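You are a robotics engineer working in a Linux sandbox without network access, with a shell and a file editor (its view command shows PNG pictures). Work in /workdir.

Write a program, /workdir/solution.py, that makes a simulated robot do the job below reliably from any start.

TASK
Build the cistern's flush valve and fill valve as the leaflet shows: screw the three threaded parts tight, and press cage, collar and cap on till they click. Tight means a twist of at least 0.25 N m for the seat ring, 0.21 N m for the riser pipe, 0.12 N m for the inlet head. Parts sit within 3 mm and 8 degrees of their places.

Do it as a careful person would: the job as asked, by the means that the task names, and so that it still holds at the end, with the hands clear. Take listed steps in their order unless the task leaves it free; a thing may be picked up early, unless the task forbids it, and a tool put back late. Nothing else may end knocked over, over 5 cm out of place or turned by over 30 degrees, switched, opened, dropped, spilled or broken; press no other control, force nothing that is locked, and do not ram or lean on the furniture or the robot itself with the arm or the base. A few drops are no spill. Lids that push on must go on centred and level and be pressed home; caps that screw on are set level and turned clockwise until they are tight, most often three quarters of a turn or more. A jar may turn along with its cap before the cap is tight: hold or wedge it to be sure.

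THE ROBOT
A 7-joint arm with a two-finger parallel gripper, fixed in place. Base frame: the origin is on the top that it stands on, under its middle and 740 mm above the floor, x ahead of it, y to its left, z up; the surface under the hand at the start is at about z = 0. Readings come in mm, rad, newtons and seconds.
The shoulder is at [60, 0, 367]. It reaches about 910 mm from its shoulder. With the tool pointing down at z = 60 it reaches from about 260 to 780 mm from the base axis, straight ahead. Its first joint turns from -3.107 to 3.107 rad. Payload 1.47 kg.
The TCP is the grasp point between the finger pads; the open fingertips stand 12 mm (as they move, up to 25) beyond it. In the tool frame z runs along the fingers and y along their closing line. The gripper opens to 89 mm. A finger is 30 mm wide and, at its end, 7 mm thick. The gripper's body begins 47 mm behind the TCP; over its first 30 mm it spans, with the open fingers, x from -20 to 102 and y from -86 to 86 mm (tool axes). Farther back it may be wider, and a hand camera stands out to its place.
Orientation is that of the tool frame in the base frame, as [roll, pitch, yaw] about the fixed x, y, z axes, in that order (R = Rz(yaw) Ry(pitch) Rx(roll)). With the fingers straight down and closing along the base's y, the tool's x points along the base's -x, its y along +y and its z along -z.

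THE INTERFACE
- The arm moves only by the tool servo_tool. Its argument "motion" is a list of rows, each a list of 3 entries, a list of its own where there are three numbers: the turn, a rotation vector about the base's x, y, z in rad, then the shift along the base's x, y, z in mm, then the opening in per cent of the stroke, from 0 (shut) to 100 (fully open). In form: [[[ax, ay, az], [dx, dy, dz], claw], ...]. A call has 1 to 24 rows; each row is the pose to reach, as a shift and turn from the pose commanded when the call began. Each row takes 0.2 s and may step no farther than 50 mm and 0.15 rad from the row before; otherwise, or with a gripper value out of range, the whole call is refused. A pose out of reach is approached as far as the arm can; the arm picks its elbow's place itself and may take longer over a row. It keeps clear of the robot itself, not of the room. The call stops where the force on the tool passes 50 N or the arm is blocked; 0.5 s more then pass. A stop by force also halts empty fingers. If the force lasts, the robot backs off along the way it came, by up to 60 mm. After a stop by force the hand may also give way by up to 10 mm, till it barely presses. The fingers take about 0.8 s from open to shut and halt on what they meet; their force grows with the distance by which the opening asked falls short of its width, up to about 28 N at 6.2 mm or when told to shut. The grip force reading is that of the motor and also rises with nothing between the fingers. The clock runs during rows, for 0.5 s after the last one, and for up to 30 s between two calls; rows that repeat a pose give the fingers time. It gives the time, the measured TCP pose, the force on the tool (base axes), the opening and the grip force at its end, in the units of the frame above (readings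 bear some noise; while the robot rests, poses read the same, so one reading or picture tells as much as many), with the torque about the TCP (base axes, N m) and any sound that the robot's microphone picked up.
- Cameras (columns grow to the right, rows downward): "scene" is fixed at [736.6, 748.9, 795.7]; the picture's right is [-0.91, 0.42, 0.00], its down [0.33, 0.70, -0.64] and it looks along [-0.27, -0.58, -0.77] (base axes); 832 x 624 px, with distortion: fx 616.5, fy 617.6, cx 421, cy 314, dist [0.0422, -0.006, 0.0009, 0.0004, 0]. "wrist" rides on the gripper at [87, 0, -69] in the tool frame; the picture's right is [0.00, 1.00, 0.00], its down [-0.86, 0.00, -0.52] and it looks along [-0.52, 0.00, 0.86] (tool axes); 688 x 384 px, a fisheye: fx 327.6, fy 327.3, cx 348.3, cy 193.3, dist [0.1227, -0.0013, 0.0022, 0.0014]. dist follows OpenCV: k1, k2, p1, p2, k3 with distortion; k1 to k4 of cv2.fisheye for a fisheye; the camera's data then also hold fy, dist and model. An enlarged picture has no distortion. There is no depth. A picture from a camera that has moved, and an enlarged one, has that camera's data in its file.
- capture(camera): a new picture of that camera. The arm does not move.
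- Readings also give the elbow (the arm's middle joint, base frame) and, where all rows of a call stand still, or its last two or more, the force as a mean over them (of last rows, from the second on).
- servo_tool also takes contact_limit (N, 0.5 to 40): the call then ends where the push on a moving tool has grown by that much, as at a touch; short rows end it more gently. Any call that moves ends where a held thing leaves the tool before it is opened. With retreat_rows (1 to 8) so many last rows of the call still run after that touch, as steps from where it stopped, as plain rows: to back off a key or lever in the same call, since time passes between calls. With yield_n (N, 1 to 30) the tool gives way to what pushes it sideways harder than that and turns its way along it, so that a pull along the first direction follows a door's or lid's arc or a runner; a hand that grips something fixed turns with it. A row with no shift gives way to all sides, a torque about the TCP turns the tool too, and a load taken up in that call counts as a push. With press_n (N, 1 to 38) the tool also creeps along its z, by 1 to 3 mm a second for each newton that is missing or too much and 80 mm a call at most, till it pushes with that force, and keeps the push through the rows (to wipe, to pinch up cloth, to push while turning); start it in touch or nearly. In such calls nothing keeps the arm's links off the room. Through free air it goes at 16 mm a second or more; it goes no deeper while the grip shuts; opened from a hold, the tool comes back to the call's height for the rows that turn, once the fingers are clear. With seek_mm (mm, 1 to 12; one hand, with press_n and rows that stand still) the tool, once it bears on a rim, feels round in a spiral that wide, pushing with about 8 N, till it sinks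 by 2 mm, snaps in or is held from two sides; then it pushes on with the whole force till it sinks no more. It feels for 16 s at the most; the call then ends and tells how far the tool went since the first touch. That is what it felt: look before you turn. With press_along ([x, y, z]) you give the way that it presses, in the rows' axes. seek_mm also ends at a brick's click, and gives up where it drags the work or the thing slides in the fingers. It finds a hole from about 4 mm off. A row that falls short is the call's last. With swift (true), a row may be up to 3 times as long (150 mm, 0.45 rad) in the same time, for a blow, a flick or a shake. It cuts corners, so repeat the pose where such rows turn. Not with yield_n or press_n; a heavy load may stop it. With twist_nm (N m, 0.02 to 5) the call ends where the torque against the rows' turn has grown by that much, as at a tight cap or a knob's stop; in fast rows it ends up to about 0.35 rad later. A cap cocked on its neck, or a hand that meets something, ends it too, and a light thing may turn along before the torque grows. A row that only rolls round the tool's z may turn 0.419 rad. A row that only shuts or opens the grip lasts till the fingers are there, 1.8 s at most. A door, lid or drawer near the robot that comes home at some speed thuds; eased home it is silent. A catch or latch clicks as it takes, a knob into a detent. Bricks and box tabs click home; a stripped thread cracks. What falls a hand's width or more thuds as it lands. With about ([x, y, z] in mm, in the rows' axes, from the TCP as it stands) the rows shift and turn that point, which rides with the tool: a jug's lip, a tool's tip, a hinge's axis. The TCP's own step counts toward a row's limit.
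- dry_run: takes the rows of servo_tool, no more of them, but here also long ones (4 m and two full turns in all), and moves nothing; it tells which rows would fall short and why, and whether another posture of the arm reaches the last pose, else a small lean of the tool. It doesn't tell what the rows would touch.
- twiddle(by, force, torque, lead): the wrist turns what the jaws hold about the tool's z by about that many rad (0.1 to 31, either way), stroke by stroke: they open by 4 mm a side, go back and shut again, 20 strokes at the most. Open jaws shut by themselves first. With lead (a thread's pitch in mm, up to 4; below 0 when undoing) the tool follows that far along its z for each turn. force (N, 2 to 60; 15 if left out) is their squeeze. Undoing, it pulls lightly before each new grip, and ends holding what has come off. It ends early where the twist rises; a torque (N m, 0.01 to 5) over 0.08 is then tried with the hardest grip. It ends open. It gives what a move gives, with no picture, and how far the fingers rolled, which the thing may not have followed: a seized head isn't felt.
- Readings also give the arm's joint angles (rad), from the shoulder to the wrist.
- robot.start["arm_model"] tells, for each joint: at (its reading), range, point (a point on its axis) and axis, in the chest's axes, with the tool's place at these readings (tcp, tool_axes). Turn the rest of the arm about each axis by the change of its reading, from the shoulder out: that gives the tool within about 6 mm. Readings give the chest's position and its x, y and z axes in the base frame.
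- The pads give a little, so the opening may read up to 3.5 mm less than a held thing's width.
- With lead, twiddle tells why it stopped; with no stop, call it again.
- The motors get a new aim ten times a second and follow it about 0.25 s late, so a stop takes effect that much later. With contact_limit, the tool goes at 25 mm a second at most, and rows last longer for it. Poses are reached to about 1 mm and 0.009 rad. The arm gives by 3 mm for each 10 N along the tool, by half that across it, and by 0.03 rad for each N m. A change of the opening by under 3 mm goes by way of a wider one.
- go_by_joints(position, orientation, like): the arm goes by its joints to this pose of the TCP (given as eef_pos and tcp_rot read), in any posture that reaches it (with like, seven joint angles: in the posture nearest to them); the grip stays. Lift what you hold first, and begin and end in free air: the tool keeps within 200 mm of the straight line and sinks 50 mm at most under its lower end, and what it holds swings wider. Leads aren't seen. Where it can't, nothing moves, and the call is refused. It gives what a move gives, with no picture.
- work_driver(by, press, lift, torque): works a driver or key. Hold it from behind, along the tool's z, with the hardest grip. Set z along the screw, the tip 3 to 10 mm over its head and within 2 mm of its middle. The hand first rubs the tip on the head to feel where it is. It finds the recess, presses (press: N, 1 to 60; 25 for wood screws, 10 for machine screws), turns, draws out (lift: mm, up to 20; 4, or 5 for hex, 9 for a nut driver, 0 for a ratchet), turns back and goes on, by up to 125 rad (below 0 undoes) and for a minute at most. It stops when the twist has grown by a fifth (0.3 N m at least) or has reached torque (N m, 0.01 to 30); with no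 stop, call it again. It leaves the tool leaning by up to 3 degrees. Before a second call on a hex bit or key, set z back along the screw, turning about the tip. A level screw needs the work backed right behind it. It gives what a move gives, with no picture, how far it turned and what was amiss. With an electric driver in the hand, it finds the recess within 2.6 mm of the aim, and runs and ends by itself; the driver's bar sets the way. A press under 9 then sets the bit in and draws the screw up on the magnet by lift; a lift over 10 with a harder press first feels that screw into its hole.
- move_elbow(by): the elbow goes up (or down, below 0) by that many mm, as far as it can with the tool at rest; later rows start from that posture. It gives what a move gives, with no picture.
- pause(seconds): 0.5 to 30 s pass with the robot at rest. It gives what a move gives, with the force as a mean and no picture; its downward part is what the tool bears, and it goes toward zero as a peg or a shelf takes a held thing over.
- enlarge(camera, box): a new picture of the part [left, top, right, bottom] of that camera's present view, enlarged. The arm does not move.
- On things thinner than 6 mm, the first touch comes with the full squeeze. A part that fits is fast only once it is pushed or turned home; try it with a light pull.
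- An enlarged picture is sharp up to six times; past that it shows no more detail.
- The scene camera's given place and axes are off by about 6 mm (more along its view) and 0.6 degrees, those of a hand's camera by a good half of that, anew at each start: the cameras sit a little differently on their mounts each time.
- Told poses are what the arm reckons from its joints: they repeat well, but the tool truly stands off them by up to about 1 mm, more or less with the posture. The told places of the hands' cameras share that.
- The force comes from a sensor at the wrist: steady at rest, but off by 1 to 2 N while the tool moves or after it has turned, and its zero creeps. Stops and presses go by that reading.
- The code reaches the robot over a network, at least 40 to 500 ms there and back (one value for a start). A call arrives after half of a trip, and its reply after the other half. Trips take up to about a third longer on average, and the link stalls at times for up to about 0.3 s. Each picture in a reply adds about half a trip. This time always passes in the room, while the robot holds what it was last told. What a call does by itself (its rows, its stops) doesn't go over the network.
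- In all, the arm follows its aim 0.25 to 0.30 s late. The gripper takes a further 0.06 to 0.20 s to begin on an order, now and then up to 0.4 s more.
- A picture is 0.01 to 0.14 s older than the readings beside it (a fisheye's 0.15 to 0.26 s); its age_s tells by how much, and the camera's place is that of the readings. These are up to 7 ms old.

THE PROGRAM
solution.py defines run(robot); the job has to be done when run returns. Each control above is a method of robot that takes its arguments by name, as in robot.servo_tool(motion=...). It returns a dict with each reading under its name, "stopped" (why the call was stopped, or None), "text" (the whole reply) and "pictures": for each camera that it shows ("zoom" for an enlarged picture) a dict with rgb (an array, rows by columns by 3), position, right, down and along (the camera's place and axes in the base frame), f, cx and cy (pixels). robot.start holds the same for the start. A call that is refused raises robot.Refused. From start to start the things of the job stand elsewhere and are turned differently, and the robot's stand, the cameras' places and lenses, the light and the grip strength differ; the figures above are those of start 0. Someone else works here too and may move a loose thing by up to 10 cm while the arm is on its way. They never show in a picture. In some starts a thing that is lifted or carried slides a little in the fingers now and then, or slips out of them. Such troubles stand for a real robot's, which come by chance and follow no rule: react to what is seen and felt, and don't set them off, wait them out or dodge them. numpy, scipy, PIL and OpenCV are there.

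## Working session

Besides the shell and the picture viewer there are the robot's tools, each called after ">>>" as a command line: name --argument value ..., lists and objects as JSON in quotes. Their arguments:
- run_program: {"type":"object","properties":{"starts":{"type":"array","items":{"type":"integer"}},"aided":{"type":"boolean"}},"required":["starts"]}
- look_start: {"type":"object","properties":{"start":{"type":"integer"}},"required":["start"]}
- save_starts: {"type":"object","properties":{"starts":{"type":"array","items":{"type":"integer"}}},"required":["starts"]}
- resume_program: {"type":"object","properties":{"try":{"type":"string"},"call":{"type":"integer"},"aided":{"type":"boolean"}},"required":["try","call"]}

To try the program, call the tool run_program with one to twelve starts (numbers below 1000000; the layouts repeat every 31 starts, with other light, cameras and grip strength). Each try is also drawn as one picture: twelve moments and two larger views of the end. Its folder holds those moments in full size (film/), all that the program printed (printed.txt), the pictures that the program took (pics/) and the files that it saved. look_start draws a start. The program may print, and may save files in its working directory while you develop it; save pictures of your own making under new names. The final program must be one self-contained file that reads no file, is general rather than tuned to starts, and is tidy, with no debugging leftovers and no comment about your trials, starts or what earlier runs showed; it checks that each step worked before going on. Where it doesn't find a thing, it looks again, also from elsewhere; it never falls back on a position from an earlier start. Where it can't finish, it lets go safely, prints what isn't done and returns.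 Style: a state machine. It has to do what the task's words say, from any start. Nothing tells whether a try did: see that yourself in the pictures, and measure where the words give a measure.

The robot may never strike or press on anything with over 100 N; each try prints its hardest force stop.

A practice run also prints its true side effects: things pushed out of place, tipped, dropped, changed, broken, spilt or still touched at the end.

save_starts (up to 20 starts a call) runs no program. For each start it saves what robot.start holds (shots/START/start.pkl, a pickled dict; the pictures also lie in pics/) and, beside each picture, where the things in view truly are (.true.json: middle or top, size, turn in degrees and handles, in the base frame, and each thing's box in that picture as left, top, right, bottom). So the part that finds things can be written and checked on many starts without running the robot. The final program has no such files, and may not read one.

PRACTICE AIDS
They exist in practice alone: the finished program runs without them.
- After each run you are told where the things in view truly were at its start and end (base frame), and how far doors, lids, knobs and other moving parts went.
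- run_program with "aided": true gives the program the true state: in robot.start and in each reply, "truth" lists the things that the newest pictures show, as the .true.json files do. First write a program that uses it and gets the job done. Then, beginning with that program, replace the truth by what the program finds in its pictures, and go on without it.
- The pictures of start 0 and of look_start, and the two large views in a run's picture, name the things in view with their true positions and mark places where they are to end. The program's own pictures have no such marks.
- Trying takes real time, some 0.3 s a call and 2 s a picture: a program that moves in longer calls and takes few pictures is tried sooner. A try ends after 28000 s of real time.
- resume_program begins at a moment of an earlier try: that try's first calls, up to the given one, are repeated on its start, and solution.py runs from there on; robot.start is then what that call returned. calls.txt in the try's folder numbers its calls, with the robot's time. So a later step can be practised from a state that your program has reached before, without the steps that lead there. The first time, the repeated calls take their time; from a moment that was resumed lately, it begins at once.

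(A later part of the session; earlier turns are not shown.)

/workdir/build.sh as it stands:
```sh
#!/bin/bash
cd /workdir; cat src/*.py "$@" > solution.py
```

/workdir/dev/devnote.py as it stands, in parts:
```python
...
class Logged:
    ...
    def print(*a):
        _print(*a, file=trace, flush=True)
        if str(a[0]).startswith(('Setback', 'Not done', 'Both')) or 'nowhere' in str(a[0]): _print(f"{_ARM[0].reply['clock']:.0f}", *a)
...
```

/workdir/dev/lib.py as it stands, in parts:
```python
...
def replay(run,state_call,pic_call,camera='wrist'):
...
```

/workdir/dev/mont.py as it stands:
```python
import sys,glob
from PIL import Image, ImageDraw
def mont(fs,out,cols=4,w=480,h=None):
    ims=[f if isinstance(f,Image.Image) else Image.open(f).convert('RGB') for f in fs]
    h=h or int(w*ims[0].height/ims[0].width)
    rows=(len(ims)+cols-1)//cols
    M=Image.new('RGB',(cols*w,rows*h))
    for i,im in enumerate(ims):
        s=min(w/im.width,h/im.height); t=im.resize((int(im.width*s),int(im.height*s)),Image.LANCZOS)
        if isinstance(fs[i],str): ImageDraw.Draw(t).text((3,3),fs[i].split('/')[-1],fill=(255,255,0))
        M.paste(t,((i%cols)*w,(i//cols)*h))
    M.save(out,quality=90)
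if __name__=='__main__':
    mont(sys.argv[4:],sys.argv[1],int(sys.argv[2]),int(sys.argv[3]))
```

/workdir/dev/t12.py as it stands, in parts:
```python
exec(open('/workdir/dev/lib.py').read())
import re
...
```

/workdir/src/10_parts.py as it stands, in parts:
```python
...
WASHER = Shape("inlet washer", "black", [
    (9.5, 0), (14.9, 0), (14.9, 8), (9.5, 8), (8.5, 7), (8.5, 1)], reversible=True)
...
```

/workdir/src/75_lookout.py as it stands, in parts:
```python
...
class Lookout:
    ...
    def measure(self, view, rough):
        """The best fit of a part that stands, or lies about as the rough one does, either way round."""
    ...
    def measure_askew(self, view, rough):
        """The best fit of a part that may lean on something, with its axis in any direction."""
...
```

```bash
cd /workdir; grep -n "washer" runs/035_start130/trace.txt | head -12 | cut -c1-220; ./build.sh dev/devnote.py; python3 dev/smoke.py 2>&1 | tail -5; cat src/65_grips.py
```

```text
22:  27.6 identify scene inlet washer 0.49 ((inlet washer, 0.24)) [513.79 314.97 4] [0.000 0.000 1.000]  <n010>
23:  27.6 identify scene inlet washer 0.33 ((inlet washer, 0.14)) [178.59 81.92 4] [0.000 0.000 1.000]  <n011>
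24:  27.6 identify scene inlet washer 0.26 ((inlet washer, 0.30)) [361.2 313.33 4] [0.000 0.000 1.000]  <n012>
38:  27.6 identify scene inlet washer 0.74 ((inlet washer, 0.64)) [744.49 101.58 14.33] [0.785 0.006 0.620]  <n025>
80: 179.3 ===== PICK outlet gasket inlet washer call 104 real 443 cpu 92
82: 179.3 ===== MAKE_ROOM outlet gasket inlet washer call 104 real 444 cpu 93
83: 188.3 refresh inlet washer (0.37, [5.51 -16.1 0]) 
85: 188.3 identify wrist inlet washer 0.64 ((inlet washer, 0.19)) [748.32 96.76 15.29] [0.923 -0.006 0.386]  <n039>
87:Setback: the hand cannot get at the inlet washer.
88: 188.3 ===== RECOVER outlet gasket inlet washer call 110 real 459 cpu 97
89: 196.0 ===== DECIDE outlet gasket inlet washer call 112 real 465 cpu 97
90: 196.0 ===== PICK outlet gasket inlet washer call 112 real 466 cpu 97
UNDEFINED hook in run
unused globals: ['os', 'run']
unused methods: []
smoke OK, reached enlarge
# ---------------------------------------------------------------------------------------- taking hold

TALL = 65.0
LEAST_GAP = 2.5
PITCHES = (0, 0.2, -0.2, 0.35, -0.35, 0.5, -0.5, 0.65, -0.65, 0.8, 1.0)


@dataclass(eq=False)
class Grip:
    """A way to take a thing: the hand's pose, the thing's width there, and the opening before."""
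    thing: Thing
    pose: Pose
    width: float
    opening: float
    cost: float = 0.0
    slants_in: bool = False     # the hand comes along its fingers, and not straight down,
    run_up: float = 0.0         # and from so much higher than usual

    @property
    def hover(self):
        return self.above(max(self.thing.highest + 25, 48) + self.run_up)

    @property
    def lifted(self):
        """The riser has to go straight up, off its peg."""
        return self.pose.shifted((35 + self.run_up) * (UP if self.thing.shape is RISER else self.way_out))

    @property
    def way_out(self):
        return self.pose.rotation[:, 2] / self.pose.rotation[2, 2] if self.slants_in else UP

    def above(self, z):
        """The pose on the way in at which no part of the hand is lower than z."""
        return self.pose.shifted(max(z - lowest_of_hand(self.pose, self.opening), 0.0) * self.way_out)

    def gap(self, obstacles):
        way = [self.lifted, self.hover.shifted(50 * UP), self.hover, *straight(self.hover, self.pose, 12)]
        return hand_clearances(way, self.opening, obstacles).min()

    def resembles(self, other):
        return self.thing.shape is other.thing.shape and np.linalg.norm(self.pose.turn_to(other.pose)) < 0.1


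def between_fingers(pose, thing):
    """Where the thing is, in the tool's axes, once the fingers have shut on it."""
    held = pose.to_tool(thing)
    end = -1 if thing.shape.reversible and held.axis[2] > 0 else 1
    kept = [0, 1, 0] if abs(held.axis[1]) > 0.6 else [1, 0, 1]
    return Thing(thing.shape, held.middle * [1, 0, 1], end * unit(held.axis * kept))


def fits_fingers(held, width):
    balls = hand_balls(width)
    return (held.distance(balls[:, :3]) - balls[:, 3]).min() > -0.5


def resting_poses(held, width, fall=0.0):
    """The hand's poses, at yaw 0, in which the held part comes to stand or else to lie on the table at the origin.
    The fingers may reach so much lower than the part, and a little more if it is squat."""
    shape, upright = held.shape, np.arctan2(held.axis[0], -held.axis[2]) if abs(held.axis[1]) < 0.6 else 0.0
    standing = [[np.clip(0, upright - lean, upright + lean)] for lean in shape.safe_lean * np.array([0, 0.5, 1])]
    lying = [wrap(upright + side * (np.pi / 2 - slope)) for slope in shape.lying_slopes() for side in (-1, 1)]
    for pitches in (*standing, lying):
        poses = []
        for pitch in pitches:
            if -0.85 < pitch < 1.15:
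                pose = Pose(np.zeros(3), facing(0.0, pitch))
                thing = pose.to_world(held)
                poses.append(pose.shifted(-at_height(thing.middle, thing.lowest)))
        poses = [pose for pose in poses if lowest_of_hand(pose, width) > -fall - 7 * shape.safe_lean]
        if poses:
            return poses
    return []


def standing_grips(thing, floor, pitches=PITCHES, rolls=ROLLS, offsets=(0, -8, 8)):
    """Grips all round a part that stands; a pitched hand takes it with the lower corners of its fingers."""
    step, azimuth = STEP_OF[thing.shape], bearing(thing.middle - SHOULDER)
    for pitch, roll in product(pitches, rolls):
        rotation = facing(azimuth + roll, pitch)
        for x in [-np.sign(pitch) * min(8 + 8 * abs(pitch), 12)] if pitch else offsets:
            pose = Pose(thing.point(step.grasp) - rotation @ [x, 0, tip_depth(step.width)], rotation)
            pose = pose.shifted(max(floor + 1.2 - lowest_of_hand(pose, step.width), 0) * UP)
            cost = roll_cost(roll) + (40 + 30 * abs(pitch) + 8 * abs(roll) if pitch else 1.2 * abs(x))
            for room in (16, 9):
                yield Grip(thing, pose, step.width, step.width + room, cost - 0.7 * room)


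def cramped_grips(thing, floor):
    """Grips with the very edges of the fingers, for a part that stands right against something."""
    return standing_grips(thing, floor, [0], np.linspace(ROLLS[0], ROLLS[-1], 55), (-11.5, 11.5))


def far_grips(thing, floor):
    """Grips for a stretched arm, in which the ends of the fingers barely reach the part's widest place."""
    back = heading(bearing(SHOULDER - thing.middle))
    for grip, share in product(standing_grips(thing, floor, (0.7, 0.9), ROLLS[4:-4] / 4), (0.1, 0.2)):
        yield replace(grip, pose=grip.pose.shifted(share * grip.width * back), cost=grip.cost + 250 * share)


def fallen_holds(thing):
    """Where the fingers can shut on a fallen part, as (roll, point, width): across a flank, or end to end."""
    shape, along = thing.shape, bearing(thing.axis) - bearing(thing.middle - SHOULDER)
    rolls = ROLLS[::2] if thing.lean > np.pi - UPRIGHT else wrap(along + np.array([0, np.pi]))
    for (r, z), (next_r, next_z) in shape.sides():
        if r == next_r and next_z - z > 3.5:
            heights = np.linspace(z, next_z, 4 + int((next_z - z) / 16))[1:-1]
            yield from ((roll, thing.point(height), 2 * r) for roll, height in product(rolls, heights))
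    if shape.height < TALL and abs(thing.axis[2]) < 0.7:
        yield from ((wrap(along + side * np.pi / 2), thing.middle, shape.height) for side in (-1, 1))


def fallen_grips(thing, floor):
    """Grips on a part that leans, lies or stands on its head; those that let it be stood up at once come cheaper."""
    azimuth, holds = bearing(thing.middle - SHOULDER), [hold for hold in fallen_holds(thing) if abs(hold[0]) < 2.4]
    for (roll, point, width), pitch in product(holds, (-0.65, -0.5, -0.25, 0, 0.3, 0.6, 0.8, 1.0)):
        rotation = facing(azimuth + roll, pitch)
        for x, depth in product((-11, -6, 0, 6, 11), (4, 8, 13)):
            pose = Pose(point - rotation @ [x, 0, tip_depth(width) - depth], rotation)
            held = between_fingers(pose, thing)
            rests = lowest_of_hand(pose, width) > floor + 1.2 and fits_fingers(held, width) and resting_poses(held, width)
            if rests:
                released = rests[0].to_world(held)
                outcome = 50 + 30 * released.lean if released.settled().lean < UPRIGHT else 200
                slant = max(abs(pitch), angle_between(rests[0].rotation[:, 2], -UP))
                spare = min(lowest_of_hand(rests[0], width), 4)
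                cost = outcome + roll_cost(roll) + 20 * slant + 0.6 * abs(x) - depth - 4 * spare
                yield Grip(thing, pose, width, width + 16, cost)


def is_handy(thing, obstacles):
    """Whether a part can be taken from straight above, with room to spare."""
    return thing.lean < UPRIGHT and any(grip.pose.within(EASY_REACH) and grip.gap(obstacles) > 7
                                        for grip in standing_grips(thing, 0.0, [0]))


def best_grip(thing, obstacles, bias=lambda grip: 0.0):
    """The easiest grip for which the hand has room, or None."""
    floor = max(z for z in (0.0, PEG_BLOCK_Z, FLOOR_Z) if z < max(thing.lowest, 0) + 3)
    obstacles = [o for o in obstacles if o.highest > thing.lowest + 3]
    grips = [grip for kind in ([standing_grips, cramped_grips, far_grips] if thing.lean < UPRIGHT else [fallen_grips])
             for grip in kind(thing, floor) if grip.pose.within(FULL_REACH) and grip.lifted.within(EASY_REACH)]
    best, least = None, np.inf
    for cost, grip in sorted(((grip.cost + bias(grip), grip) for grip in grips), key=lambda entry: entry[0]):
        if cost >= least:
            break
        if hand_clearances([grip.pose], grip.opening, obstacles)[0] < LEAST_GAP:
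            continue
        strain = np.interp(grip.pose.stretch, [625, EASY_REACH, FULL_REACH], [0, 6.5, 100])
        pitch = grip.pose.rotation[2, 0]
        for slants_in, run_up in ((pitch < 0, 0), (pitch > 0, 0), (True, 50)) if pitch else ((False, 0),):
            option = replace(grip, slants_in=slants_in, run_up=run_up)
            gap = option.gap(obstacles)
            total = cost + strain + run_up / 10 + max(18 - gap, 0) + 2 * max(7 - gap, 0)
            if gap > LEAST_GAP and total < least and option.gap([thing]) > 0.5:
                best, least = replace(option, cost=total), total
    return best


def best_resting_pose(held, width, spots, obstacles, near):
    """Where to put the held part down, so that it has room and can be taken well afterwards; or None."""
    room = np.full(len(spots), 45.0)
    for obstacle in obstacles:
        berth = 0 if max(obstacle.highest, held.shape.height) < TALL else 55
        room = np.minimum(room, obstacle.distance(spots + 8 * UP) - held.shape.radius - berth)
    costs = 0.05 * np.linalg.norm(spots - at_height(near, 0), axis=1) - 2 * room
    options = []
    for index, rest, roll in product(np.argsort(costs)[:60], resting_poses(held, width, 3.0), ROLLS[3:-3:2]):
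        yaw = bearing(spots[index] - SHOULDER) + roll
        pose = rest.turned(turn(yaw * UP), np.zeros(3)).shifted(spots[index])
        if pose.within(EASY_REACH) and pose.shifted(100 * UP).within(EASY_REACH):
            options.append((costs[index] + 8 * abs(roll) + 20 * angle_between(pose.rotation[:, 2], -UP), pose))
    gaps = hand_clearances([pose for _, pose in options], width + 16, obstacles, held)
    ranked = sorted(((cost - 2 * min(gap, 30), pose) for (cost, pose), gap in zip(options, gaps) if gap > 6),
                    key=lambda entry: entry[0])
    for _, pose in ranked[:60:4]:
        thing = pose.to_world(held).settled()
        grip = thing.lean > UPRIGHT and best_grip(thing, obstacles)
        if is_handy(thing, obstacles) or grip and grip.cost < 165:
            return pose
    return ranked[0][1] if ranked else None
```

```bash
cd /workdir; time python3 dev/t3.py 2>&1 | tail -45 | cut -c1-250
```

```text
19: stubs r 477 381
   fetch guide cage r761 lean0.0 pitch 0.35 x -22 False roll 0.0 gap 60 -> r544 lean0.0 pitch 0.35 roll 0.0 gap 56 spots 489
   fetch diaphragm r150 lean0.0 pitch -0.35 x 10 True roll 0.0 gap 43 -> r283 lean0.0 pitch -0.35 roll 0.0 gap 56 spots 489  [2s]
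20: stubs r 456 363
   fetch overflow tube r543 lean0.0 pitch 0.00 x 0 False roll 0.0 gap 60 -> r520 lean0.0 pitch 0.00 roll 0.0 gap 60 spots 519
   fetch flush seal r722 lean0.0 pitch 0.20 x -9 False roll 0.0 gap 49 -> r614 lean0.0 pitch 0.20 roll 0.0 gap 60 spots 519
   fetch flush float r772 lean0.0 pitch 0.35 x -11 False roll 0.0 gap 28 -> r539 lean0.0 pitch 0.35 roll 0.0 gap 35 spots 519
   fetch guide cage r823 lean0.0 pitch 0.65 x -31 False roll 0.0 gap 60 -> r321 lean0.0 pitch 0.65 roll -0.5 gap 60 spots 519  [5s]
21: stubs r 410 311
   fetch overflow tube r188 lean0.0 pitch 0.00 x -8 False roll 0.0 gap 60 -> r382 lean0.0 pitch 0.00 roll 0.0 gap 60 spots 552
   fetch inlet filter r288 lean0.0 pitch 0.00 x 12 False roll 0.9 gap 10 -> r331 lean0.0 pitch 0.00 roll 0.0 gap 31 spots 552
   fetch overflow collar r771 lean0.0 pitch 0.35 x -10 False roll 0.0 gap 60 -> r616 lean0.0 pitch 0.35 roll 0.0 gap 60 spots 552  [5s]
22: stubs r 366 273
   fetch guide cage r724 lean0.0 pitch 0.00 x 12 False roll 0.0 gap 60 -> r600 lean0.0 pitch 0.00 roll 0.0 gap 60 spots 641
   fetch outlet gasket r747 lean0.0 pitch 0.35 x -10 False roll 0.0 gap 20 -> r608 lean0.0 pitch 0.35 roll 0.0 gap 58 spots 641
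   fetch seat ring r755 lean0.0 pitch 0.35 x -7 False roll 0.0 gap 32 -> r495 lean0.0 pitch 0.35 roll 0.0 gap 60 spots 641
   fetch fill float r117 lean0.0 pitch -0.35 x 9 True roll 0.0 gap 21 -> r286 lean0.0 pitch -0.35 roll 0.0 gap 60 spots 641  [4s]
23: stubs r 432 344
   fetch overflow collar r802 lean0.0 pitch 0.50 x -12 False roll 0.0 gap 55 -> r566 lean0.0 pitch 0.50 roll 0.0 gap 52 spots 569  [2s]
24: stubs r 408 311
   fetch head cap r163 lean0.0 pitch -0.20 x 8 True roll 0.0 gap 28 -> r305 lean0.0 pitch -0.20 roll 0.0 gap 30 spots 556
   fetch overflow collar r737 lean0.0 pitch 0.20 x -9 False roll 0.0 gap 60 -> r608 lean0.0 pitch 0.20 roll 0.0 gap 46 spots 556
   fetch overflow tube r261 lean1.6 pitch 0.00 x 64 False roll -1.4 gap 22 -> r469 lean1.6 pitch 0.00 roll 0.0 gap 36 spots 556
   fetch overflow tube r469 lean1.6 pitch -0.50 x 46 False roll 0.0 gap 37 -> r469 lean0.0 pitch 1.12 roll 1.1 gap 48 spots 556  [10s]
25: stubs r 546 439
   fetch outlet gasket r743 lean0.0 pitch 0.35 x -10 False roll 0.0 gap 18 -> r566 lean0.0 pitch 0.35 roll 0.0 gap 44 spots 424
   fetch overflow collar r829 lean0.0 pitch 0.80 x -11 False roll 0.0 gap 60 -> r512 lean0.0 pitch 0.80 roll 0.0 gap 39 spots 424
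   fetch flush seal r778 lean0.0 pitch 0.35 x -10 False roll -0.3 gap 12 -> r428 lean0.0 pitch 0.35 roll 0.0 gap 32 spots 424  [4s]
26: stubs r 476 381
   fetch flush seal r725 lean0.0 pitch 0.20 x -9 False roll 0.0 gap 46 -> r611 lean0.0 pitch 0.20 roll 0.0 gap 57 spots 485
   fetch seat ring r810 lean0.0 pitch 0.65 x -5 False roll 0.0 gap 21 -> r610 lean0.0 pitch 0.65 roll 0.0 gap 33 spots 485  [3s]
27: stubs r 477 381
   fetch overflow tube r513 lean0.0 pitch 0.00 x 0 False roll 0.0 gap 60 -> r439 lean0.0 pitch 0.00 roll 0.0 gap 60 spots 488
   fetch seat ring r727 lean0.0 pitch 0.20 x -7 False roll 0.0 gap 60 -> r608 lean0.0 pitch 0.20 roll 0.0 gap 49 spots 488
   fetch overflow collar r824 lean0.0 pitch 0.80 x -11 False roll 0.0 gap 20 -> r509 lean0.0 pitch 0.80 roll 0.0 gap 35 spots 488
   inlet head r458 pitch 0.00 x 0 False roll -1.6 gap 7  [4s]
28: stubs r 406 333
   fetch overflow tube r338 lean0.0 pitch 0.00 x 0 False roll 0.0 gap 60 -> r393 lean0.0 pitch 0.00 roll 0.0 gap 60 spots 660
   fetch flush float r793 lean0.0 pitch 0.50 x -12 False roll 0.0 gap 60 -> r605 lean0.0 pitch 0.50 roll 0.0 gap 31 spots 660
   fetch inlet filter r253 lean1.4 pitch 1.00 x -7 False roll -0.9 gap 3 -> r361 lean0.0 pitch -0.42 roll 0.5 gap 35 spots 660  [6s]
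29: stubs r 434 343
   fetch inlet filter r417 lean0.0 pitch 0.00 x -12 False roll -0.7 gap 13 -> r592 lean0.0 pitch 0.00 roll 0.0 gap 43 spots 559
   fetch flush float r762 lean0.0 pitch 0.35 x -11 False roll 0.0 gap 24 -> r618 lean0.0 pitch 0.35 roll 0.0 gap 31 spots 559
   fetch overflow tube r481 lean1.6 pitch -0.50 x 3 False roll -0.4 gap 32 -> r510 lean0.0 pitch 1.12 roll 0.5 gap 36 spots 559  [6s]
30: stubs r 406 334  [2s]
real	2m2.839s
user	3m53.229s
sys	0m9.356s
```

```bash
cd /workdir; python3 dev/t3.py > /tmp/t3.txt 2>&1; grep -n -i -E "BLOCK|NO GRIP|no place|Error|gap [0-5]( |$)" /tmp/t3.txt | cut -c1-200; cat > /tmp/t13.py <<'E'
exec(open('/workdir/dev/lib.py').read())
J,v=replay('035_start130',104,110)
r=J.bench.loose[WASHER]
t=J.lookout.measure(v,r); print(t.quality,t.middle,t.axis)
t=J.lookout.measure_askew(v,r); print(t.quality,t.middle,t.axis)
E
grep -n -E "^(10[4-9]|110) " runs/035_start130/log.txt | cut -c1-80; python3 /tmp/t13.py
```

```text
35:   fetch inlet filter r313 lean0.0 pitch 0.00 x 0 False roll 0.0 gap 4 -> r369 lean0.0 pitch 0.00 roll 0.0 gap 30 spots 425
69:   fetch diaphragm r214 lean0.0 pitch 0.00 x -12 False roll -1.1 gap 5 -> r365 lean0.0 pitch 0.00 roll 0.0 gap 53 spots 453
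75:   fetch overflow collar r268 lean0.0 pitch -0.35 x 10 True roll -0.8 gap 4 -> r377 lean0.0 pitch -0.35 roll 0.0 gap 60 spots 640  [7s]
115:   fetch inlet filter r253 lean1.4 pitch 1.00 x -7 False roll -0.9 gap 3 -> r361 lean0.0 pitch -0.42 roll 0.5 gap 35 spots 660  [6s]
104:104 servo_tool {'rows': 5, 'last': '([0.000 0.000 0.000], [0 0 40.03], 62.95
105:105 dry_run {'rows': 13, 'last': '([0.34 0.12 1.17], [518.08 -197.35 241.12]
106:106 servo_tool {'rows': 24, 'last': '([0.34 0.12 1.13], [505.68 -179.56 241.
107:107 servo_tool {'rows': 1, 'last': '([0.002 -0.010 0.035], [12.4 -17.79 0], 
108:108 pause {'seconds': 0.5} -> clock: 188.3 | eef_pos: [657.8, 121.8, 319.9] 
109:109 capture {'camera': 'wrist'} -> 
110:110 enlarge {'camera': 'wrist', 'box': [306, 100, 431, 225]} -> 
0.2 [745.41  100.531  14.03 ] [0.769 0.052 0.637]
0.4135398810670017 [748.108 107.526  15.287] [ 0.922 -0.011  0.387]
```

```bash
cd /workdir; grep -n -E "stubs|gap [0-5]( |$)" /tmp/t3.txt | grep -B1 -E "gap [0-5]( |$)" | cut -c1-120; ./build.sh dev/devnote.py; python3 dev/smoke.py 2>&1 | tail -2
```

```text
33:8: stubs r 499 394
35:   fetch inlet filter r313 lean0.0 pitch 0.00 x 0 False roll 0.0 gap 4 -> r369 lean0.0 pitch 0.00 roll 0.0 gap 30 spo
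--
68:17: stubs r 506 405
69:   fetch diaphragm r214 lean0.0 pitch 0.00 x -12 False roll -1.1 gap 5 -> r365 lean0.0 pitch 0.00 roll 0.0 gap 53 spo
72:18: stubs r 335 410
75:   fetch overflow collar r268 lean0.0 pitch -0.35 x 10 True roll -0.8 gap 4 -> r377 lean0.0 pitch -0.35 roll 0.0 gap 
--
112:28: stubs r 406 333
115:   fetch inlet filter r253 lean1.4 pitch 1.00 x -7 False roll -0.9 gap 3 -> r361 lean0.0 pitch -0.42 roll 0.5 gap 35
unused methods: []
smoke OK, reached enlarge
```

>>> run_program --starts '[176,161,183,163,172,173,177,168,179,162,170,175]'

```text
start 176: the program ran to its end; ended at 921 s after 639 calls; force stops 0; side effects: none; picture: runs/036_start176/film.png
truly, at the start (base frame, mm): outlet gasket middle [521.0, -61.0, 4.0], turned -8.0 degrees; flush seal middle [465.0, 282.0, 4.0], turned -44.0 degrees; overflow tube middle [239.0, 58.0, 75.0], turned -178.0 degrees; flush float middle [221.0, 166.0, 13.0], turned -110.0 degrees; inlet washer middle [310.0, -79.0, 4.0], turned -10.0 degrees; fill float middle [346.0, -245.0, 22.0], turned -79.0 degrees; inlet filter middle [346.0, -30.0, 15.0], turned 173.0 degrees; diaphragm middle [254.0, -271.0, 8.0], turned 32.0 degrees; seat ring middle [696.0, 206.0, 14.0], turned 150.0 degrees; guide cage middle [633.0, 139.0, 47.0], turned 75.0 degrees; overflow collar middle [698.0, 433.0, 14.0], turned -50.0 degrees; riser pipe middle [231.0, -182.0, 81.0], turned -122.0 degrees; inlet head middle [405.0, -76.0, 19.0], turned -68.0 degrees; head cap middle [276.0, -14.0, 11.0], turned -13.0 degrees; leaflet middle [631.0, -177.0, 133.0], turned -135.0 degrees; peg block middle [231.0, -182.0, 20.0], turned -122.0 degrees
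truly, at the end (base frame, mm): outlet gasket middle [450.0, 124.0, 34.0], turned 17.0 degrees; overflow tube middle [450.0, 124.0, 128.0], turned -178.0 degrees; inlet washer middle [368.0, 43.0, 34.0], turned -16.0 degrees; fill float middle [367.0, 43.0, 116.0], turned -31.0 degrees; seat ring middle [449.0, 124.0, 52.0], turned -148.0 degrees; guide cage middle [449.0, 124.0, 103.0], turned 79.0 degrees; overflow collar middle [450.0, 124.0, 207.0], turned -68.0 degrees; riser pipe middle [368.0, 42.0, 105.0], turned -7.0 degrees; inlet head middle [368.0, 42.0, 176.0], turned 27.0 degrees; head cap middle [368.0, 42.0, 197.0], turned -3.0 degrees
921 Both valves are built.

start 161: the program ran to its end; ended at 4094 s after 1296 calls; force stops 0; side effects: none; picture: runs/036_start161/film.png
truly, at the start (base frame, mm): outlet gasket middle [457.0, 214.0, 4.0], turned -33.0 degrees; flush seal middle [238.0, 319.0, 4.0], turned 141.0 degrees; overflow tube middle [182.0, -201.0, 75.0], turned -171.0 degrees; flush float middle [349.0, 319.0, 13.0], turned -49.0 degrees; inlet washer middle [106.0, -234.0, 4.0], turned 61.0 degrees; fill float middle [253.0, -325.0, 22.0], turned 86.0 degrees; inlet filter middle [227.0, -261.0, 15.0], turned -68.0 degrees; diaphragm middle [420.0, -528.0, 8.0], turned -1.0 degrees; seat ring middle [504.0, 321.0, 14.0], turned 157.0 degrees; guide cage middle [268.0, 118.0, 47.0], turned -94.0 degrees; overflow collar middle [180.0, 77.0, 14.0], turned 180.0 degrees; riser pipe middle [328.0, -343.0, 81.0], turned -95.0 degrees; inlet head middle [498.0, -457.0, 19.0], turned 106.0 degrees; head cap middle [416.0, -177.0, 11.0], turned 6.0 degrees
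truly, at the end (base frame, mm): outlet gasket middle [280.0, -45.0, 34.0], turned -73.0 degrees; flush seal middle [280.0, -45.0, 59.0], turned 66.0 degrees; overflow tube middle [281.0, -45.0, 128.0], turned -124.0 degrees; inlet washer middle [281.0, -160.0, 34.0], turned 102.0 degrees; fill float middle [280.0, -160.0, 116.0], turned 109.0 degrees; seat ring middle [280.0, -45.0, 52.0], turned 171.0 degrees; guide cage middle [280.0, -45.0, 103.0], turned -135.0 degrees; overflow collar middle [281.0, -45.0, 207.0], turned -179.0 degrees; riser pipe middle [280.0, -160.0, 105.0], turned -20.0 degrees; inlet head middle [280.0, -160.0, 176.0], turned -169.0 degrees; head cap middle [280.0, -160.0, 197.0], turned -4.0 degrees; leaflet middle [581.0, -88.0, 133.0], turned -98.0 degrees
234 Setback: the seat ring is not where it was.
714 Setback: the seat ring is not where it was.
1530 Setback: the seat ring was not found.
2242 Setback: the seat ring is not where it was.
2758 Setback: the seat ring is not where it was.
4094 Both valves are built.

start 183: the program ran to its end; ended at 982 s after 660 calls; force stops 0; side effects: none; picture: runs/036_start183/film.png
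truly, at the start (base frame, mm): outlet gasket middle [222.0, -421.0, 4.0], turned -74.0 degrees; flush seal middle [306.0, -165.0, 4.0], turned 173.0 degrees; overflow tube middle [352.0, -171.0, 75.0], turned -150.0 degrees; flush float middle [796.0, -294.0, 13.0], turned 108.0 degrees; inlet washer middle [155.0, -338.0, 4.0], turned -140.0 degrees; fill float middle [78.0, -476.0, 22.0], turned 23.0 degrees; inlet filter middle [196.0, -213.0, 7.0], turned 19.0 degrees; diaphragm middle [101.0, -257.0, 8.0], turned 130.0 degrees; seat ring middle [592.0, -208.0, 14.0], turned -121.0 degrees; guide cage middle [631.0, -378.0, 47.0], turned 28.0 degrees; overflow collar middle [492.0, -248.0, 14.0], turned -111.0 degrees; riser pipe middle [-30.0, -264.0, 81.0], turned 165.0 degrees; inlet head middle [103.0, -193.0, 19.0], turned 4.0 degrees; head cap middle [-15.0, -365.0, 11.0], turned -18.0 degrees
truly, at the end (base frame, mm): outlet gasket middle [355.0, -281.0, 34.0], turned -49.0 degrees; overflow tube middle [355.0, -281.0, 128.0], turned -164.0 degrees; inlet washer middle [240.0, -281.0, 34.0], turned -126.0 degrees; fill float middle [240.0, -281.0, 116.0], turned 53.0 degrees; seat ring middle [355.0, -280.0, 52.0], turned -75.0 degrees; guide cage middle [355.0, -280.0, 103.0], turned 18.0 degrees; overflow collar middle [355.0, -281.0, 207.0], turned -125.0 degrees; riser pipe middle [240.0, -280.0, 105.0], turned -83.0 degrees; inlet head middle [240.0, -280.0, 176.0], turned 83.0 degrees; head cap middle [240.0, -280.0, 197.0], turned 34.0 degrees; peg block middle [-30.0, -264.0, 20.0], turned 165.0 degrees
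169 Setback: a free move ended early (stopped in row 10: the arm was blocked (arm near the robot's body); the commanded pose is now the measured one).
982 Both valves are built.

start 163: the program ran to its end; ended at 961 s after 635 calls; force stops 0; side effects: none; picture: runs/036_start163/film.png
truly, at the start (base frame, mm): outlet gasket middle [566.0, 511.0, 4.0], turned 13.0 degrees; flush seal middle [687.0, 174.0, 4.0], turned -26.0 degrees; overflow tube middle [503.0, 37.0, 75.0], turned -104.0 degrees; flush float middle [675.0, 461.0, 13.0], turned 78.0 degrees; inlet washer middle [476.0, 287.0, 4.0], turned 13.0 degrees; fill float middle [308.0, 184.0, 22.0], turned -31.0 degrees; inlet filter middle [356.0, 101.0, 15.0], turned -172.0 degrees; diaphragm middle [274.0, -160.0, 8.0], turned -89.0 degrees; seat ring middle [679.0, 308.0, 14.0], turned 60.0 degrees; guide cage middle [608.0, 379.0, 47.0], turned 127.0 degrees; overflow collar middle [625.0, 66.0, 14.0], turned 144.0 degrees; riser pipe middle [224.0, -27.0, 81.0], turned -104.0 degrees; inlet head middle [351.0, -96.0, 19.0], turned 128.0 degrees; head cap middle [389.0, -8.0, 11.0], turned 163.0 degrees
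truly, at the end (base frame, mm): outlet gasket middle [520.0, 194.0, 34.0], turned -9.0 degrees; flush seal middle [520.0, 194.0, 59.0], turned -18.0 degrees; overflow tube middle [520.0, 194.0, 128.0], turned -86.0 degrees; inlet washer middle [439.0, 113.0, 34.0], turned -9.0 degrees; fill float middle [438.0, 113.0, 116.0], turned -50.0 degrees; seat ring middle [520.0, 194.0, 52.0], turned 116.0 degrees; guide cage middle [520.0, 194.0, 103.0], turned 119.0 degrees; overflow collar middle [520.0, 194.0, 207.0], turned 161.0 degrees; riser pipe middle [438.0, 113.0, 105.0], turned -19.0 degrees; inlet head middle [438.0, 113.0, 176.0], turned -122.0 degrees; head cap middle [438.0, 113.0, 197.0], turned -180.0 degrees; peg block middle [224.0, -27.0, 20.0], turned -104.0 degrees
961 Both valves are built.

start 172: the program ran to its end; ended at 927 s after 676 calls; force stops 0; side effects: none; picture: runs/036_start172/film.png
truly, at the start (base frame, mm): outlet gasket middle [145.0, 465.0, 4.0], turned 50.0 degrees; flush seal middle [368.0, 680.0, 4.0], turned 153.0 degrees; overflow tube middle [397.0, 241.0, 75.0], turned -50.0 degrees; flush float middle [418.0, 432.0, 13.0], turned -150.0 degrees; inlet washer middle [233.0, 57.0, 4.0], turned -61.0 degrees; fill float middle [88.0, 273.0, 22.0], turned 85.0 degrees; inlet filter middle [446.0, 94.0, 15.0], turned 21.0 degrees; diaphragm middle [155.0, 192.0, 8.0], turned 8.0 degrees; seat ring middle [173.0, 679.0, 14.0], turned 78.0 degrees; guide cage middle [308.0, 602.0, 47.0], turned -85.0 degrees; overflow collar middle [37.0, 497.0, 14.0], turned -136.0 degrees; riser pipe middle [345.0, 111.0, 81.0], turned -54.0 degrees; inlet head middle [433.0, 320.0, 19.0], turned 139.0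 degrees; head cap middle [447.0, -25.0, 11.0], turned 165.0 degrees; peg block middle [345.0, 111.0, 20.0], turned -54.0 degrees; leaflet middle [597.0, 422.0, 133.0], turned -89.0 degrees
truly, at the end (base frame, mm): outlet gasket middle [280.0, 455.0, 34.0], turned 34.0 degrees; overflow tube middle [280.0, 455.0, 128.0], turned -22.0 degrees; inlet washer middle [281.0, 340.0, 34.0], turned -7.0 degrees; fill float middle [280.0, 340.0, 116.0], turned 57.0 degrees; seat ring middle [280.0, 455.0, 52.0], turned 125.0 degrees; guide cage middle [280.0, 455.0, 103.0], turned -88.0 degrees; overflow collar middle [280.0, 455.0, 207.0], turned -173.0 degrees; riser pipe middle [280.0, 340.0, 105.0], turned 46.0 degrees; inlet head middle [280.0, 340.0, 176.0], turned -130.0 degrees; head cap middle [280.0, 340.0, 197.0], turned -134.0 degrees
927 Both valves are built.

start 173: the program ran to its end; ended at 523 s after 304 calls; force stops 0; side effects: none; picture: runs/036_start173/film.png
truly, at the start (base frame, mm): outlet gasket middle [338.0, 448.0, 4.0], turned 154.0 degrees; flush seal middle [170.0, 137.0, 4.0], turned -93.0 degrees; overflow tube middle [406.0, 182.0, 75.0], turned 62.0 degrees; flush float middle [291.0, 121.0, 13.0], turned 105.0 degrees; inlet washer middle [337.0, 192.0, 4.0], turned -30.0 degrees; fill float middle [580.0, 167.0, 22.0], turned -149.0 degrees; inlet filter middle [462.0, 364.0, 15.0], turned -134.0 degrees; diaphragm middle [467.0, 230.0, 8.0], turned -64.0 degrees; seat ring middle [20.0, 430.0, 14.0], turned 144.0 degrees; guide cage middle [17.0, 296.0, 47.0], turned 91.0 degrees; overflow collar middle [-61.0, 239.0, 14.0], turned -160.0 degrees; riser pipe middle [584.0, 376.0, 81.0], turned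 -9.0 degrees; inlet head middle [669.0, 263.0, 19.0], turned -95.0 degrees; head cap middle [376.0, 88.0, 11.0], turned 24.0 degrees; peg block middle [584.0, 376.0, 20.0], turned -9.0 degrees
truly, at the end (base frame, mm): outlet gasket middle [245.0, 280.0, 34.0], turned 153.0 degrees; flush seal middle [459.0, 59.0, 4.0], turned -91.0 degrees; overflow tube middle [658.0, 39.0, 75.0], turned 38.0 degrees; flush float middle [291.0, 121.0, 13.0], turned 105.0 degrees; inlet washer middle [337.0, 192.0, 4.0], turned -30.0 degrees; fill float middle [580.0, 167.0, 22.0], turned -149.0 degrees; inlet filter middle [462.0, 364.0, 15.0], turned -134.0 degrees; diaphragm middle [467.0, 230.0, 8.0], turned -64.0 degrees; seat ring middle [20.0, 430.0, 14.0], turned 144.0 degrees; guide cage middle [17.0, 296.0, 47.0], turned 91.0 degrees; overflow collar middle [-140.0, 319.0, 14.0], turned -124.0 degrees; riser pipe middle [584.0, 376.0, 81.0], turned -9.0 degrees; inlet head middle [669.0, 263.0, 19.0], turned -95.0 degrees; head cap middle [376.0, 88.0, 11.0], turned 24.0 degrees
254 Setback: the hand cannot get at the inlet washer.
275 Setback: the hand cannot get at the inlet washer.
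290 Setback: the hand cannot get at the inlet washer.
300 Setback: the hand cannot get at the inlet washer.
308 Setback: the hand cannot get at the inlet washer.
358 Setback: the hand cannot get at the inlet washer.
366 Setback: the hand cannot get at the inlet washer.
378 Setback: the hand cannot get at the inlet washer.
390 Setback: the hand cannot get at the inlet washer.
401 Setback: the hand cannot get at the inlet washer.
411 Setback: the hand cannot get at the inlet washer.
419 Setback: the hand cannot get at the inlet washer.
429 Setback: the hand cannot get at the inlet washer.
444 Setback: the hand cannot get at the inlet washer.
456 Setback: the hand cannot get at the inlet washer.
468 Setback: the hand cannot get at the inlet washer.
482 Setback: the hand cannot get at the inlet washer.
510 Setback: the hand cannot get at the inlet washer.
523 Not done: the inlet washer.
523 Not done: the seat ring.
523 Not done: the riser pipe.
523 Not done: the flush seal.
523 Not done: the fill float.
523 Not done: the overflow tube.
523 Not done: the inlet filter.
523 Not done: the flush float.
523 Not done: the inlet head.
523 Not done: the guide cage.
523 Not done: the diaphragm.
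523 Not done: the overflow collar.
523 Not done: the head cap.

start 177: the program ran to its end; ended at 988 s after 658 calls; force stops 0; side effects: none; picture: runs/036_start177/film.png
truly, at the start (base frame, mm): outlet gasket middle [667.0, 435.0, 4.0], turned 128.0 degrees; flush seal middle [295.0, 288.0, 4.0], turned 95.0 degrees; overflow tube middle [155.0, -291.0, 75.0], turned 64.0 degrees; flush float middle [509.0, 157.0, 13.0], turned -145.0 degrees; inlet washer middle [442.0, -96.0, 4.0], turned 149.0 degrees; fill float middle [176.0, -15.0, 22.0], turned 151.0 degrees; inlet filter middle [297.0, -98.0, 15.0], turned -24.0 degrees; diaphragm middle [368.0, -102.0, 8.0], turned 115.0 degrees; seat ring middle [725.0, 357.0, 14.0], turned 28.0 degrees; guide cage middle [743.0, 241.0, 47.0], turned -175.0 degrees; overflow collar middle [648.0, 89.0, 14.0], turned -172.0 degrees; riser pipe middle [205.0, -167.0, 81.0], turned -126.0 degrees; inlet head middle [256.0, 118.0, 19.0], turned 74.0 degrees; head cap middle [35.0, -220.0, 11.0], turned 155.0 degrees
truly, at the end (base frame, mm): outlet gasket middle [414.0, 89.0, 34.0], turned 106.0 degrees; overflow tube middle [414.0, 88.0, 128.0], turned 150.0 degrees; inlet washer middle [332.0, 7.0, 34.0], turned 162.0 degrees; fill float middle [333.0, 7.0, 116.0], turned -177.0 degrees; seat ring middle [414.0, 88.0, 52.0], turned 74.0 degrees; guide cage middle [414.0, 88.0, 103.0], turned -180.0 degrees; overflow collar middle [414.0, 88.0, 207.0], turned -166.0 degrees; riser pipe middle [332.0, 7.0, 105.0], turned -17.0 degrees; inlet head middle [332.0, 7.0, 176.0], turned 119.0 degrees; head cap middle [332.0, 7.0, 197.0], turned -108.0 degrees
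988 Both valves are built.

start 168: the program ran to its end; ended at 1105 s after 625 calls; force stops 0; side effects: none; picture: runs/036_start168/film.png
truly, at the start (base frame, mm): outlet gasket middle [541.0, 18.0, 4.0], turned 140.0 degrees; flush seal middle [605.0, 215.0, 4.0], turned -149.0 degrees; overflow tube middle [148.0, -344.0, 16.0], turned -39.0 degrees; flush float middle [465.0, 365.0, 13.0], turned -130.0 degrees; inlet washer middle [192.0, 75.0, 4.0], turned -15.0 degrees; fill float middle [466.0, -25.0, 22.0], turned -123.0 degrees; inlet filter middle [253.0, -82.0, 15.0], turned 2.0 degrees; diaphragm middle [214.0, -353.0, 8.0], turned 2.0 degrees; seat ring middle [347.0, 212.0, 14.0], turned 26.0 degrees; guide cage middle [595.0, 422.0, 47.0], turned -6.0 degrees; overflow collar middle [629.0, 330.0, 14.0], turned 102.0 degrees; riser pipe middle [256.0, -183.0, 81.0], turned -125.0 degrees; inlet head middle [374.0, -197.0, 19.0], turned 73.0 degrees; head cap middle [372.0, -81.0, 11.0], turned 170.0 degrees
truly, at the end (base frame, mm): outlet gasket middle [449.0, 123.0, 34.0], turned 155.0 degrees; overflow tube middle [449.0, 123.0, 128.0], turned 108.0 degrees; inlet washer middle [368.0, 42.0, 34.0], turned -40.0 degrees; fill float middle [367.0, 42.0, 116.0], turned -112.0 degrees; seat ring middle [449.0, 124.0, 52.0], turned 68.0 degrees; guide cage middle [449.0, 124.0, 103.0], turned -27.0 degrees; overflow collar middle [449.0, 123.0, 207.0], turned 89.0 degrees; riser pipe middle [368.0, 42.0, 105.0], turned -12.0 degrees; inlet head middle [368.0, 42.0, 176.0], turned 143.0 degrees; head cap middle [368.0, 42.0, 197.0], turned -160.0 degrees; peg block middle [256.0, -183.0, 20.0], turned -125.0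 degrees
1105 Both valves are built.

start 179: the program ran to its end; ended at 799 s after 530 calls; force stops 0; side effects: cv filter is still touched; picture: runs/036_start179/film.png
truly, at the start (base frame, mm): outlet gasket middle [475.0, 343.0, 4.0], turned -48.0 degrees; flush seal middle [591.0, 160.0, 4.0], turned -162.0 degrees; overflow tube middle [297.0, -110.0, 23.0], turned 6.0 degrees; flush float middle [538.0, 48.0, 13.0], turned 46.0 degrees; inlet washer middle [286.0, 229.0, 4.0], turned -18.0 degrees; fill float middle [435.0, -44.0, 22.0], turned -128.0 degrees; inlet filter middle [78.0, -296.0, 15.0], turned 132.0 degrees; diaphragm middle [257.0, -255.0, 8.0], turned -10.0 degrees; seat ring middle [330.0, 286.0, 14.0], turned 43.0 degrees; guide cage middle [598.0, 322.0, 47.0], turned -140.0 degrees; overflow collar middle [617.0, 483.0, 14.0], turned 24.0 degrees; riser pipe middle [350.0, -163.0, 81.0], turned -145.0 degrees; inlet head middle [322.0, 178.0, 19.0], turned 122.0 degrees; head cap middle [221.0, 24.0, 11.0], turned 139.0 degrees
truly, at the end (base frame, mm): outlet gasket middle [450.0, 123.0, 34.0], turned -71.0 degrees; flush seal middle [450.0, 123.0, 59.0], turned -162.0 degrees; overflow tube middle [449.0, 123.0, 128.0], turned 169.0 degrees; flush float middle [538.0, 48.0, 13.0], turned 46.0 degrees; inlet washer middle [368.0, 42.0, 34.0], turned -60.0 degrees; fill float middle [368.0, 43.0, 116.0], turned -114.0 degrees; inlet filter middle [121.0, -397.0, 458.0], turned -152.0 degrees; diaphragm middle [257.0, -255.0, 8.0], turned -10.0 degrees; seat ring middle [449.0, 124.0, 52.0], turned 76.0 degrees; guide cage middle [598.0, 322.0, 47.0], turned -140.0 degrees; overflow collar middle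 [481.0, 439.0, 14.0], turned 29.0 degrees; riser pipe middle [368.0, 42.0, 105.0], turned -46.0 degrees; inlet head middle [322.0, 178.0, 19.0], turned 122.0 degrees; head cap middle [180.0, -281.0, 11.0], turned 65.0 degrees
tattr(self._r, name)(**a)
           ~~~~~~~~~~~~^^
Refused: it found no way there; nothing moved

789 Setback: it found no way there; nothing moved.
BUG ^^^^^^^^^^^^^^^^^^^^^^^^^^^^^^^^^^^^^^^^^^^^^^^^^^^^^^^
  File "solution.py", line 701, in act
    self.reply = self.ask(control, **arguments)
                 ~~~~~~~~^^^^^^^^^^^^^^^^^^^^^^
  File "solution.py", line 695, in ask
    reply = getattr(self.robot, control)(**arguments)
  File "solution.py", line 2201, in call
    r = getattr(self._r, name)(**a)
           ~~~~~~~~~~~~^^
Refused: it found no way there; nothing moved

793 Setback: it found no way there; nothing moved.
BUG ^^^^^^^^^^^^^^^^^^^^^^^^^^^^^^^^^^^^^^^^^^^^^^^^^^^^^^^
  File "solution.py", line 701, in act
    self.reply = self.ask(control, **arguments)
                 ~~~~~~~~^^^^^^^^^^^^^^^^^^^^^^
  File "solution.py", line 695, in ask
    reply = getattr(self.robot, control)(**arguments)
  File "solution.py", line 2201, in call
    r = getattr(self._r, name)(**a)
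           ~~~~~~~~~~~~^^
Refused: it found no way there; nothing moved

798 Setback: it found no way there; nothing moved.
BUG ^^^^^^^^^^^^^^^^^^^^^^^^^^^^^^^^^^^^^^^^^^^^^^^^^^^^^^^
  File "solution.py", line 701, in act
    self.reply = self.ask(control, **arguments)
                 ~~~~~~~~^^^^^^^^^^^^^^^^^^^^^^
  File "solution.py", line 695, in ask
    reply = getattr(self.robot, control)(**arguments)
  File "solution.py", line 2201, in call
    r = getattr(self._r, name)(**a)
           ~~~~~~~~~~~~^^
Refused: it found no way there; nothing moved

799 Setback: it found no way there; nothing moved.
799 Not done: the inlet filter.
799 Not done: the flush float.
799 Not done: the inlet head.
799 Not done: the guide cage.
799 Not done: the diaphragm.
799 Not done: the overflow collar.
799 Not done: the head cap.

start 162: the program ran to its end; ended at 624 s after 462 calls; force stops 0; side effects: none; picture: runs/036_start162/film.png
truly, at the start (base frame, mm): outlet gasket middle [567.0, 131.0, 4.0], turned -101.0 degrees; flush seal middle [684.0, 424.0, 4.0], turned 95.0 degrees; overflow tube middle [291.0, 238.0, 75.0], turned 137.0 degrees; flush float middle [543.0, 286.0, 13.0], turned -39.0 degrees; inlet washer middle [413.0, 21.0, 4.0], turned -116.0 degrees; fill float middle [192.0, 167.0, 22.0], turned 35.0 degrees; inlet filter middle [333.0, -20.0, 29.0], turned 167.0 degrees; diaphragm middle [231.0, 91.0, 8.0], turned -146.0 degrees; seat ring middle [546.0, 436.0, 14.0], turned -108.0 degrees; guide cage middle [331.0, 418.0, 47.0], turned 148.0 degrees; overflow collar middle [621.0, 302.0, 14.0], turned -81.0 degrees; riser pipe middle [272.0, -65.0, 81.0], turned -144.0 degrees; inlet head middle [452.0, -22.0, 19.0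], turned 39.0 degrees; head cap middle [135.0, -317.0, 11.0], turned -81.0 degrees; peg block middle [272.0, -65.0, 20.0], turned -144.0 degrees; leaflet middle [679.0, -30.0, 133.0], turned -126.0 degrees
truly, at the end (base frame, mm): outlet gasket middle [449.0, 194.0, 34.0], turned -86.0 degrees; flush seal middle [449.0, 194.0, 59.0], turned 56.0 degrees; overflow tube middle [291.0, 238.0, 75.0], turned 137.0 degrees; flush float middle [543.0, 286.0, 13.0], turned -39.0 degrees; inlet washer middle [367.0, 113.0, 34.0], turned -103.0 degrees; fill float middle [481.0, 379.0, 22.0], turned 85.0 degrees; inlet filter middle [340.0, -181.0, 15.0], turned 168.0 degrees; diaphragm middle [231.0, 91.0, 8.0], turned -146.0 degrees; seat ring middle [449.0, 194.0, 52.0], turned -62.0 degrees; guide cage middle [331.0, 418.0, 47.0], turned 148.0 degrees; overflow collar middle [621.0, 302.0, 14.0], turned -81.0 degrees; riser pipe middle [368.0, 113.0, 105.0], turned -46.0 degrees; inlet head middle [452.0, -22.0, 19.0], turned 39.0 degrees; head cap middle [135.0, -317.0, 11.0], turned -81.0 degrees
79 Setback: the inlet filter slipped out of the fingers.
521 Setback: a free move ended early (stopped in row 2: the arm was blocked (arm near the robot's body); the commanded pose is now the measured one).
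545 Setback: a free move ended early (the arm fell short).
550 Setback: a free move ended early (the arm fell short).
555 Setback: a free move ended early (the arm fell short).
560 Setback: a free move ended early (the arm fell short).
565 Setback: a free move ended early (the arm fell short).
576 Setback: a free move ended early (the arm fell short).
582 Setback: a free move ended early (the arm fell short).
587 Setback: a free move ended early (the arm fell short).
592 Setback: a free move ended early (the arm fell short).
597 Setback: a free move ended early (the arm fell short).
602 Setback: a free move ended early (the arm fell short).
607 Setback: a free move ended early (the arm fell short).
624 Setback: a free move ended early (the arm fell short).
624 Not done: the fill float.
624 Not done: the overflow tube.
624 Not done: the inlet filter.
624 Not done: the flush float.
624 Not done: the inlet head.
624 Not done: the guide cage.
624 Not done: the diaphragm.
624 Not done: the overflow collar.
624 Not done: the head cap.

start 170: the program ran to its end; ended at 918 s after 613 calls; force stops 0; side effects: none; picture: runs/036_start170/film.png
truly, at the start (base frame, mm): outlet gasket middle [497.0, -76.0, 4.0], turned -147.0 degrees; flush seal middle [626.0, 284.0, 4.0], turned 27.0 degrees; overflow tube middle [289.0, 93.0, 75.0], turned -65.0 degrees; flush float middle [681.0, 94.0, 13.0], turned 69.0 degrees; inlet washer middle [174.0, -47.0, 4.0], turned -170.0 degrees; fill float middle [307.0, -73.0, 22.0], turned 40.0 degrees; inlet filter middle [311.0, -3.0, 15.0], turned 53.0 degrees; diaphragm middle [418.0, -201.0, 8.0], turned -107.0 degrees; seat ring middle [514.0, 265.0, 14.0], turned -40.0 degrees; guide cage middle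 [593.0, 170.0, 47.0], turned 144.0 degrees; overflow collar middle [797.0, 252.0, 14.0], turned -72.0 degrees; riser pipe middle [304.0, -205.0, 81.0], turned -135.0 degrees; inlet head middle [182.0, -216.0, 19.0], turned -128.0 degrees; head cap middle [120.0, -386.0, 11.0], turned -115.0 degrees; peg block middle [304.0, -205.0, 20.0], turned -135.0 degrees; leaflet middle [729.0, -164.0, 133.0], turned -134.0 degrees
truly, at the end (base frame, mm): outlet gasket middle [485.0, 88.0, 34.0], turned -125.0 degrees; flush seal middle [485.0, 88.0, 59.0], turned 12.0 degrees; overflow tube middle [485.0, 89.0, 128.0], turned -75.0 degrees; inlet washer middle [404.0, 7.0, 34.0], turned 178.0 degrees; fill float middle [403.0, 7.0, 116.0], turned 57.0 degrees; seat ring middle [484.0, 88.0, 52.0], turned 17.0 degrees; guide cage middle [484.0, 88.0, 103.0], turned 139.0 degrees; overflow collar middle [485.0, 89.0, 207.0], turned -78.0 degrees; riser pipe middle [403.0, 7.0, 105.0], turned -32.0 degrees; inlet head middle [403.0, 7.0, 176.0], turned 10.0 degrees; head cap middle [403.0, 7.0, 197.0], turned -33.0 degrees; peg block middle [304.0, -205.0, 20.0], turned -135.0 degrees
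917 Both valves are built.

start 175: the program ran to its end; ended at 886 s after 637 calls; force stops 0; side effects: none; picture: runs/036_start175/film.png
truly, at the start (base frame, mm): outlet gasket middle [480.0, -110.0, 4.0], turned -114.0 degrees; flush seal middle [722.0, -288.0, 4.0], turned -65.0 degrees; overflow tube middle [510.0, -304.0, 75.0], turned 132.0 degrees; flush float middle [719.0, -402.0, 13.0], turned -162.0 degrees; inlet washer middle [217.0, -139.0, 4.0], turned 145.0 degrees; fill float middle [224.0, -380.0, 22.0], turned 165.0 degrees; inlet filter middle [226.0, -90.0, 15.0], turned -138.0 degrees; diaphragm middle [331.0, -113.0, 8.0], turned -6.0 degrees; seat ring middle [617.0, -356.0, 14.0], turned -1.0 degrees; guide cage middle [859.0, -196.0, 47.0], turned 127.0 degrees; overflow collar middle [724.0, -67.0, 14.0], turned 65.0 degrees; riser pipe middle [179.0, -298.0, 81.0], turned 176.0 degrees; inlet head middle [126.0, -226.0, 19.0], turned -78.0 degrees; head cap middle [41.0, -239.0, 11.0], turned -89.0 degrees; peg block middle [179.0, -298.0, 20.0], turned 176.0 degrees; leaflet middle [461.0, -535.0, 133.0], turned 177.0 degrees
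truly, at the end (base frame, mm): outlet gasket middle [455.0, -230.0, 34.0], turned -130.0 degrees; overflow tube middle [454.0, -230.0, 128.0], turned 136.0 degrees; inlet washer middle [340.0, -230.0, 34.0], turned 142.0 degrees; fill float middle [340.0, -230.0, 116.0], turned -170.0 degrees; seat ring middle [455.0, -230.0, 52.0], turned 63.0 degrees; guide cage middle [455.0, -230.0, 103.0], turned 108.0 degrees; overflow collar middle [454.0, -230.0, 207.0], turned 40.0 degrees; riser pipe middle [340.0, -230.0, 105.0], turned -94.0 degrees; inlet head middle [340.0, -230.0, 176.0], turned 41.0 degrees; head cap middle [340.0, -230.0, 197.0], turned -34.0 degrees; peg block middle [179.0, -298.0, 20.0], turned 176.0 degrees
101 Setback: the flush seal slipped out of the fingers.
886 Both valves are built.
```

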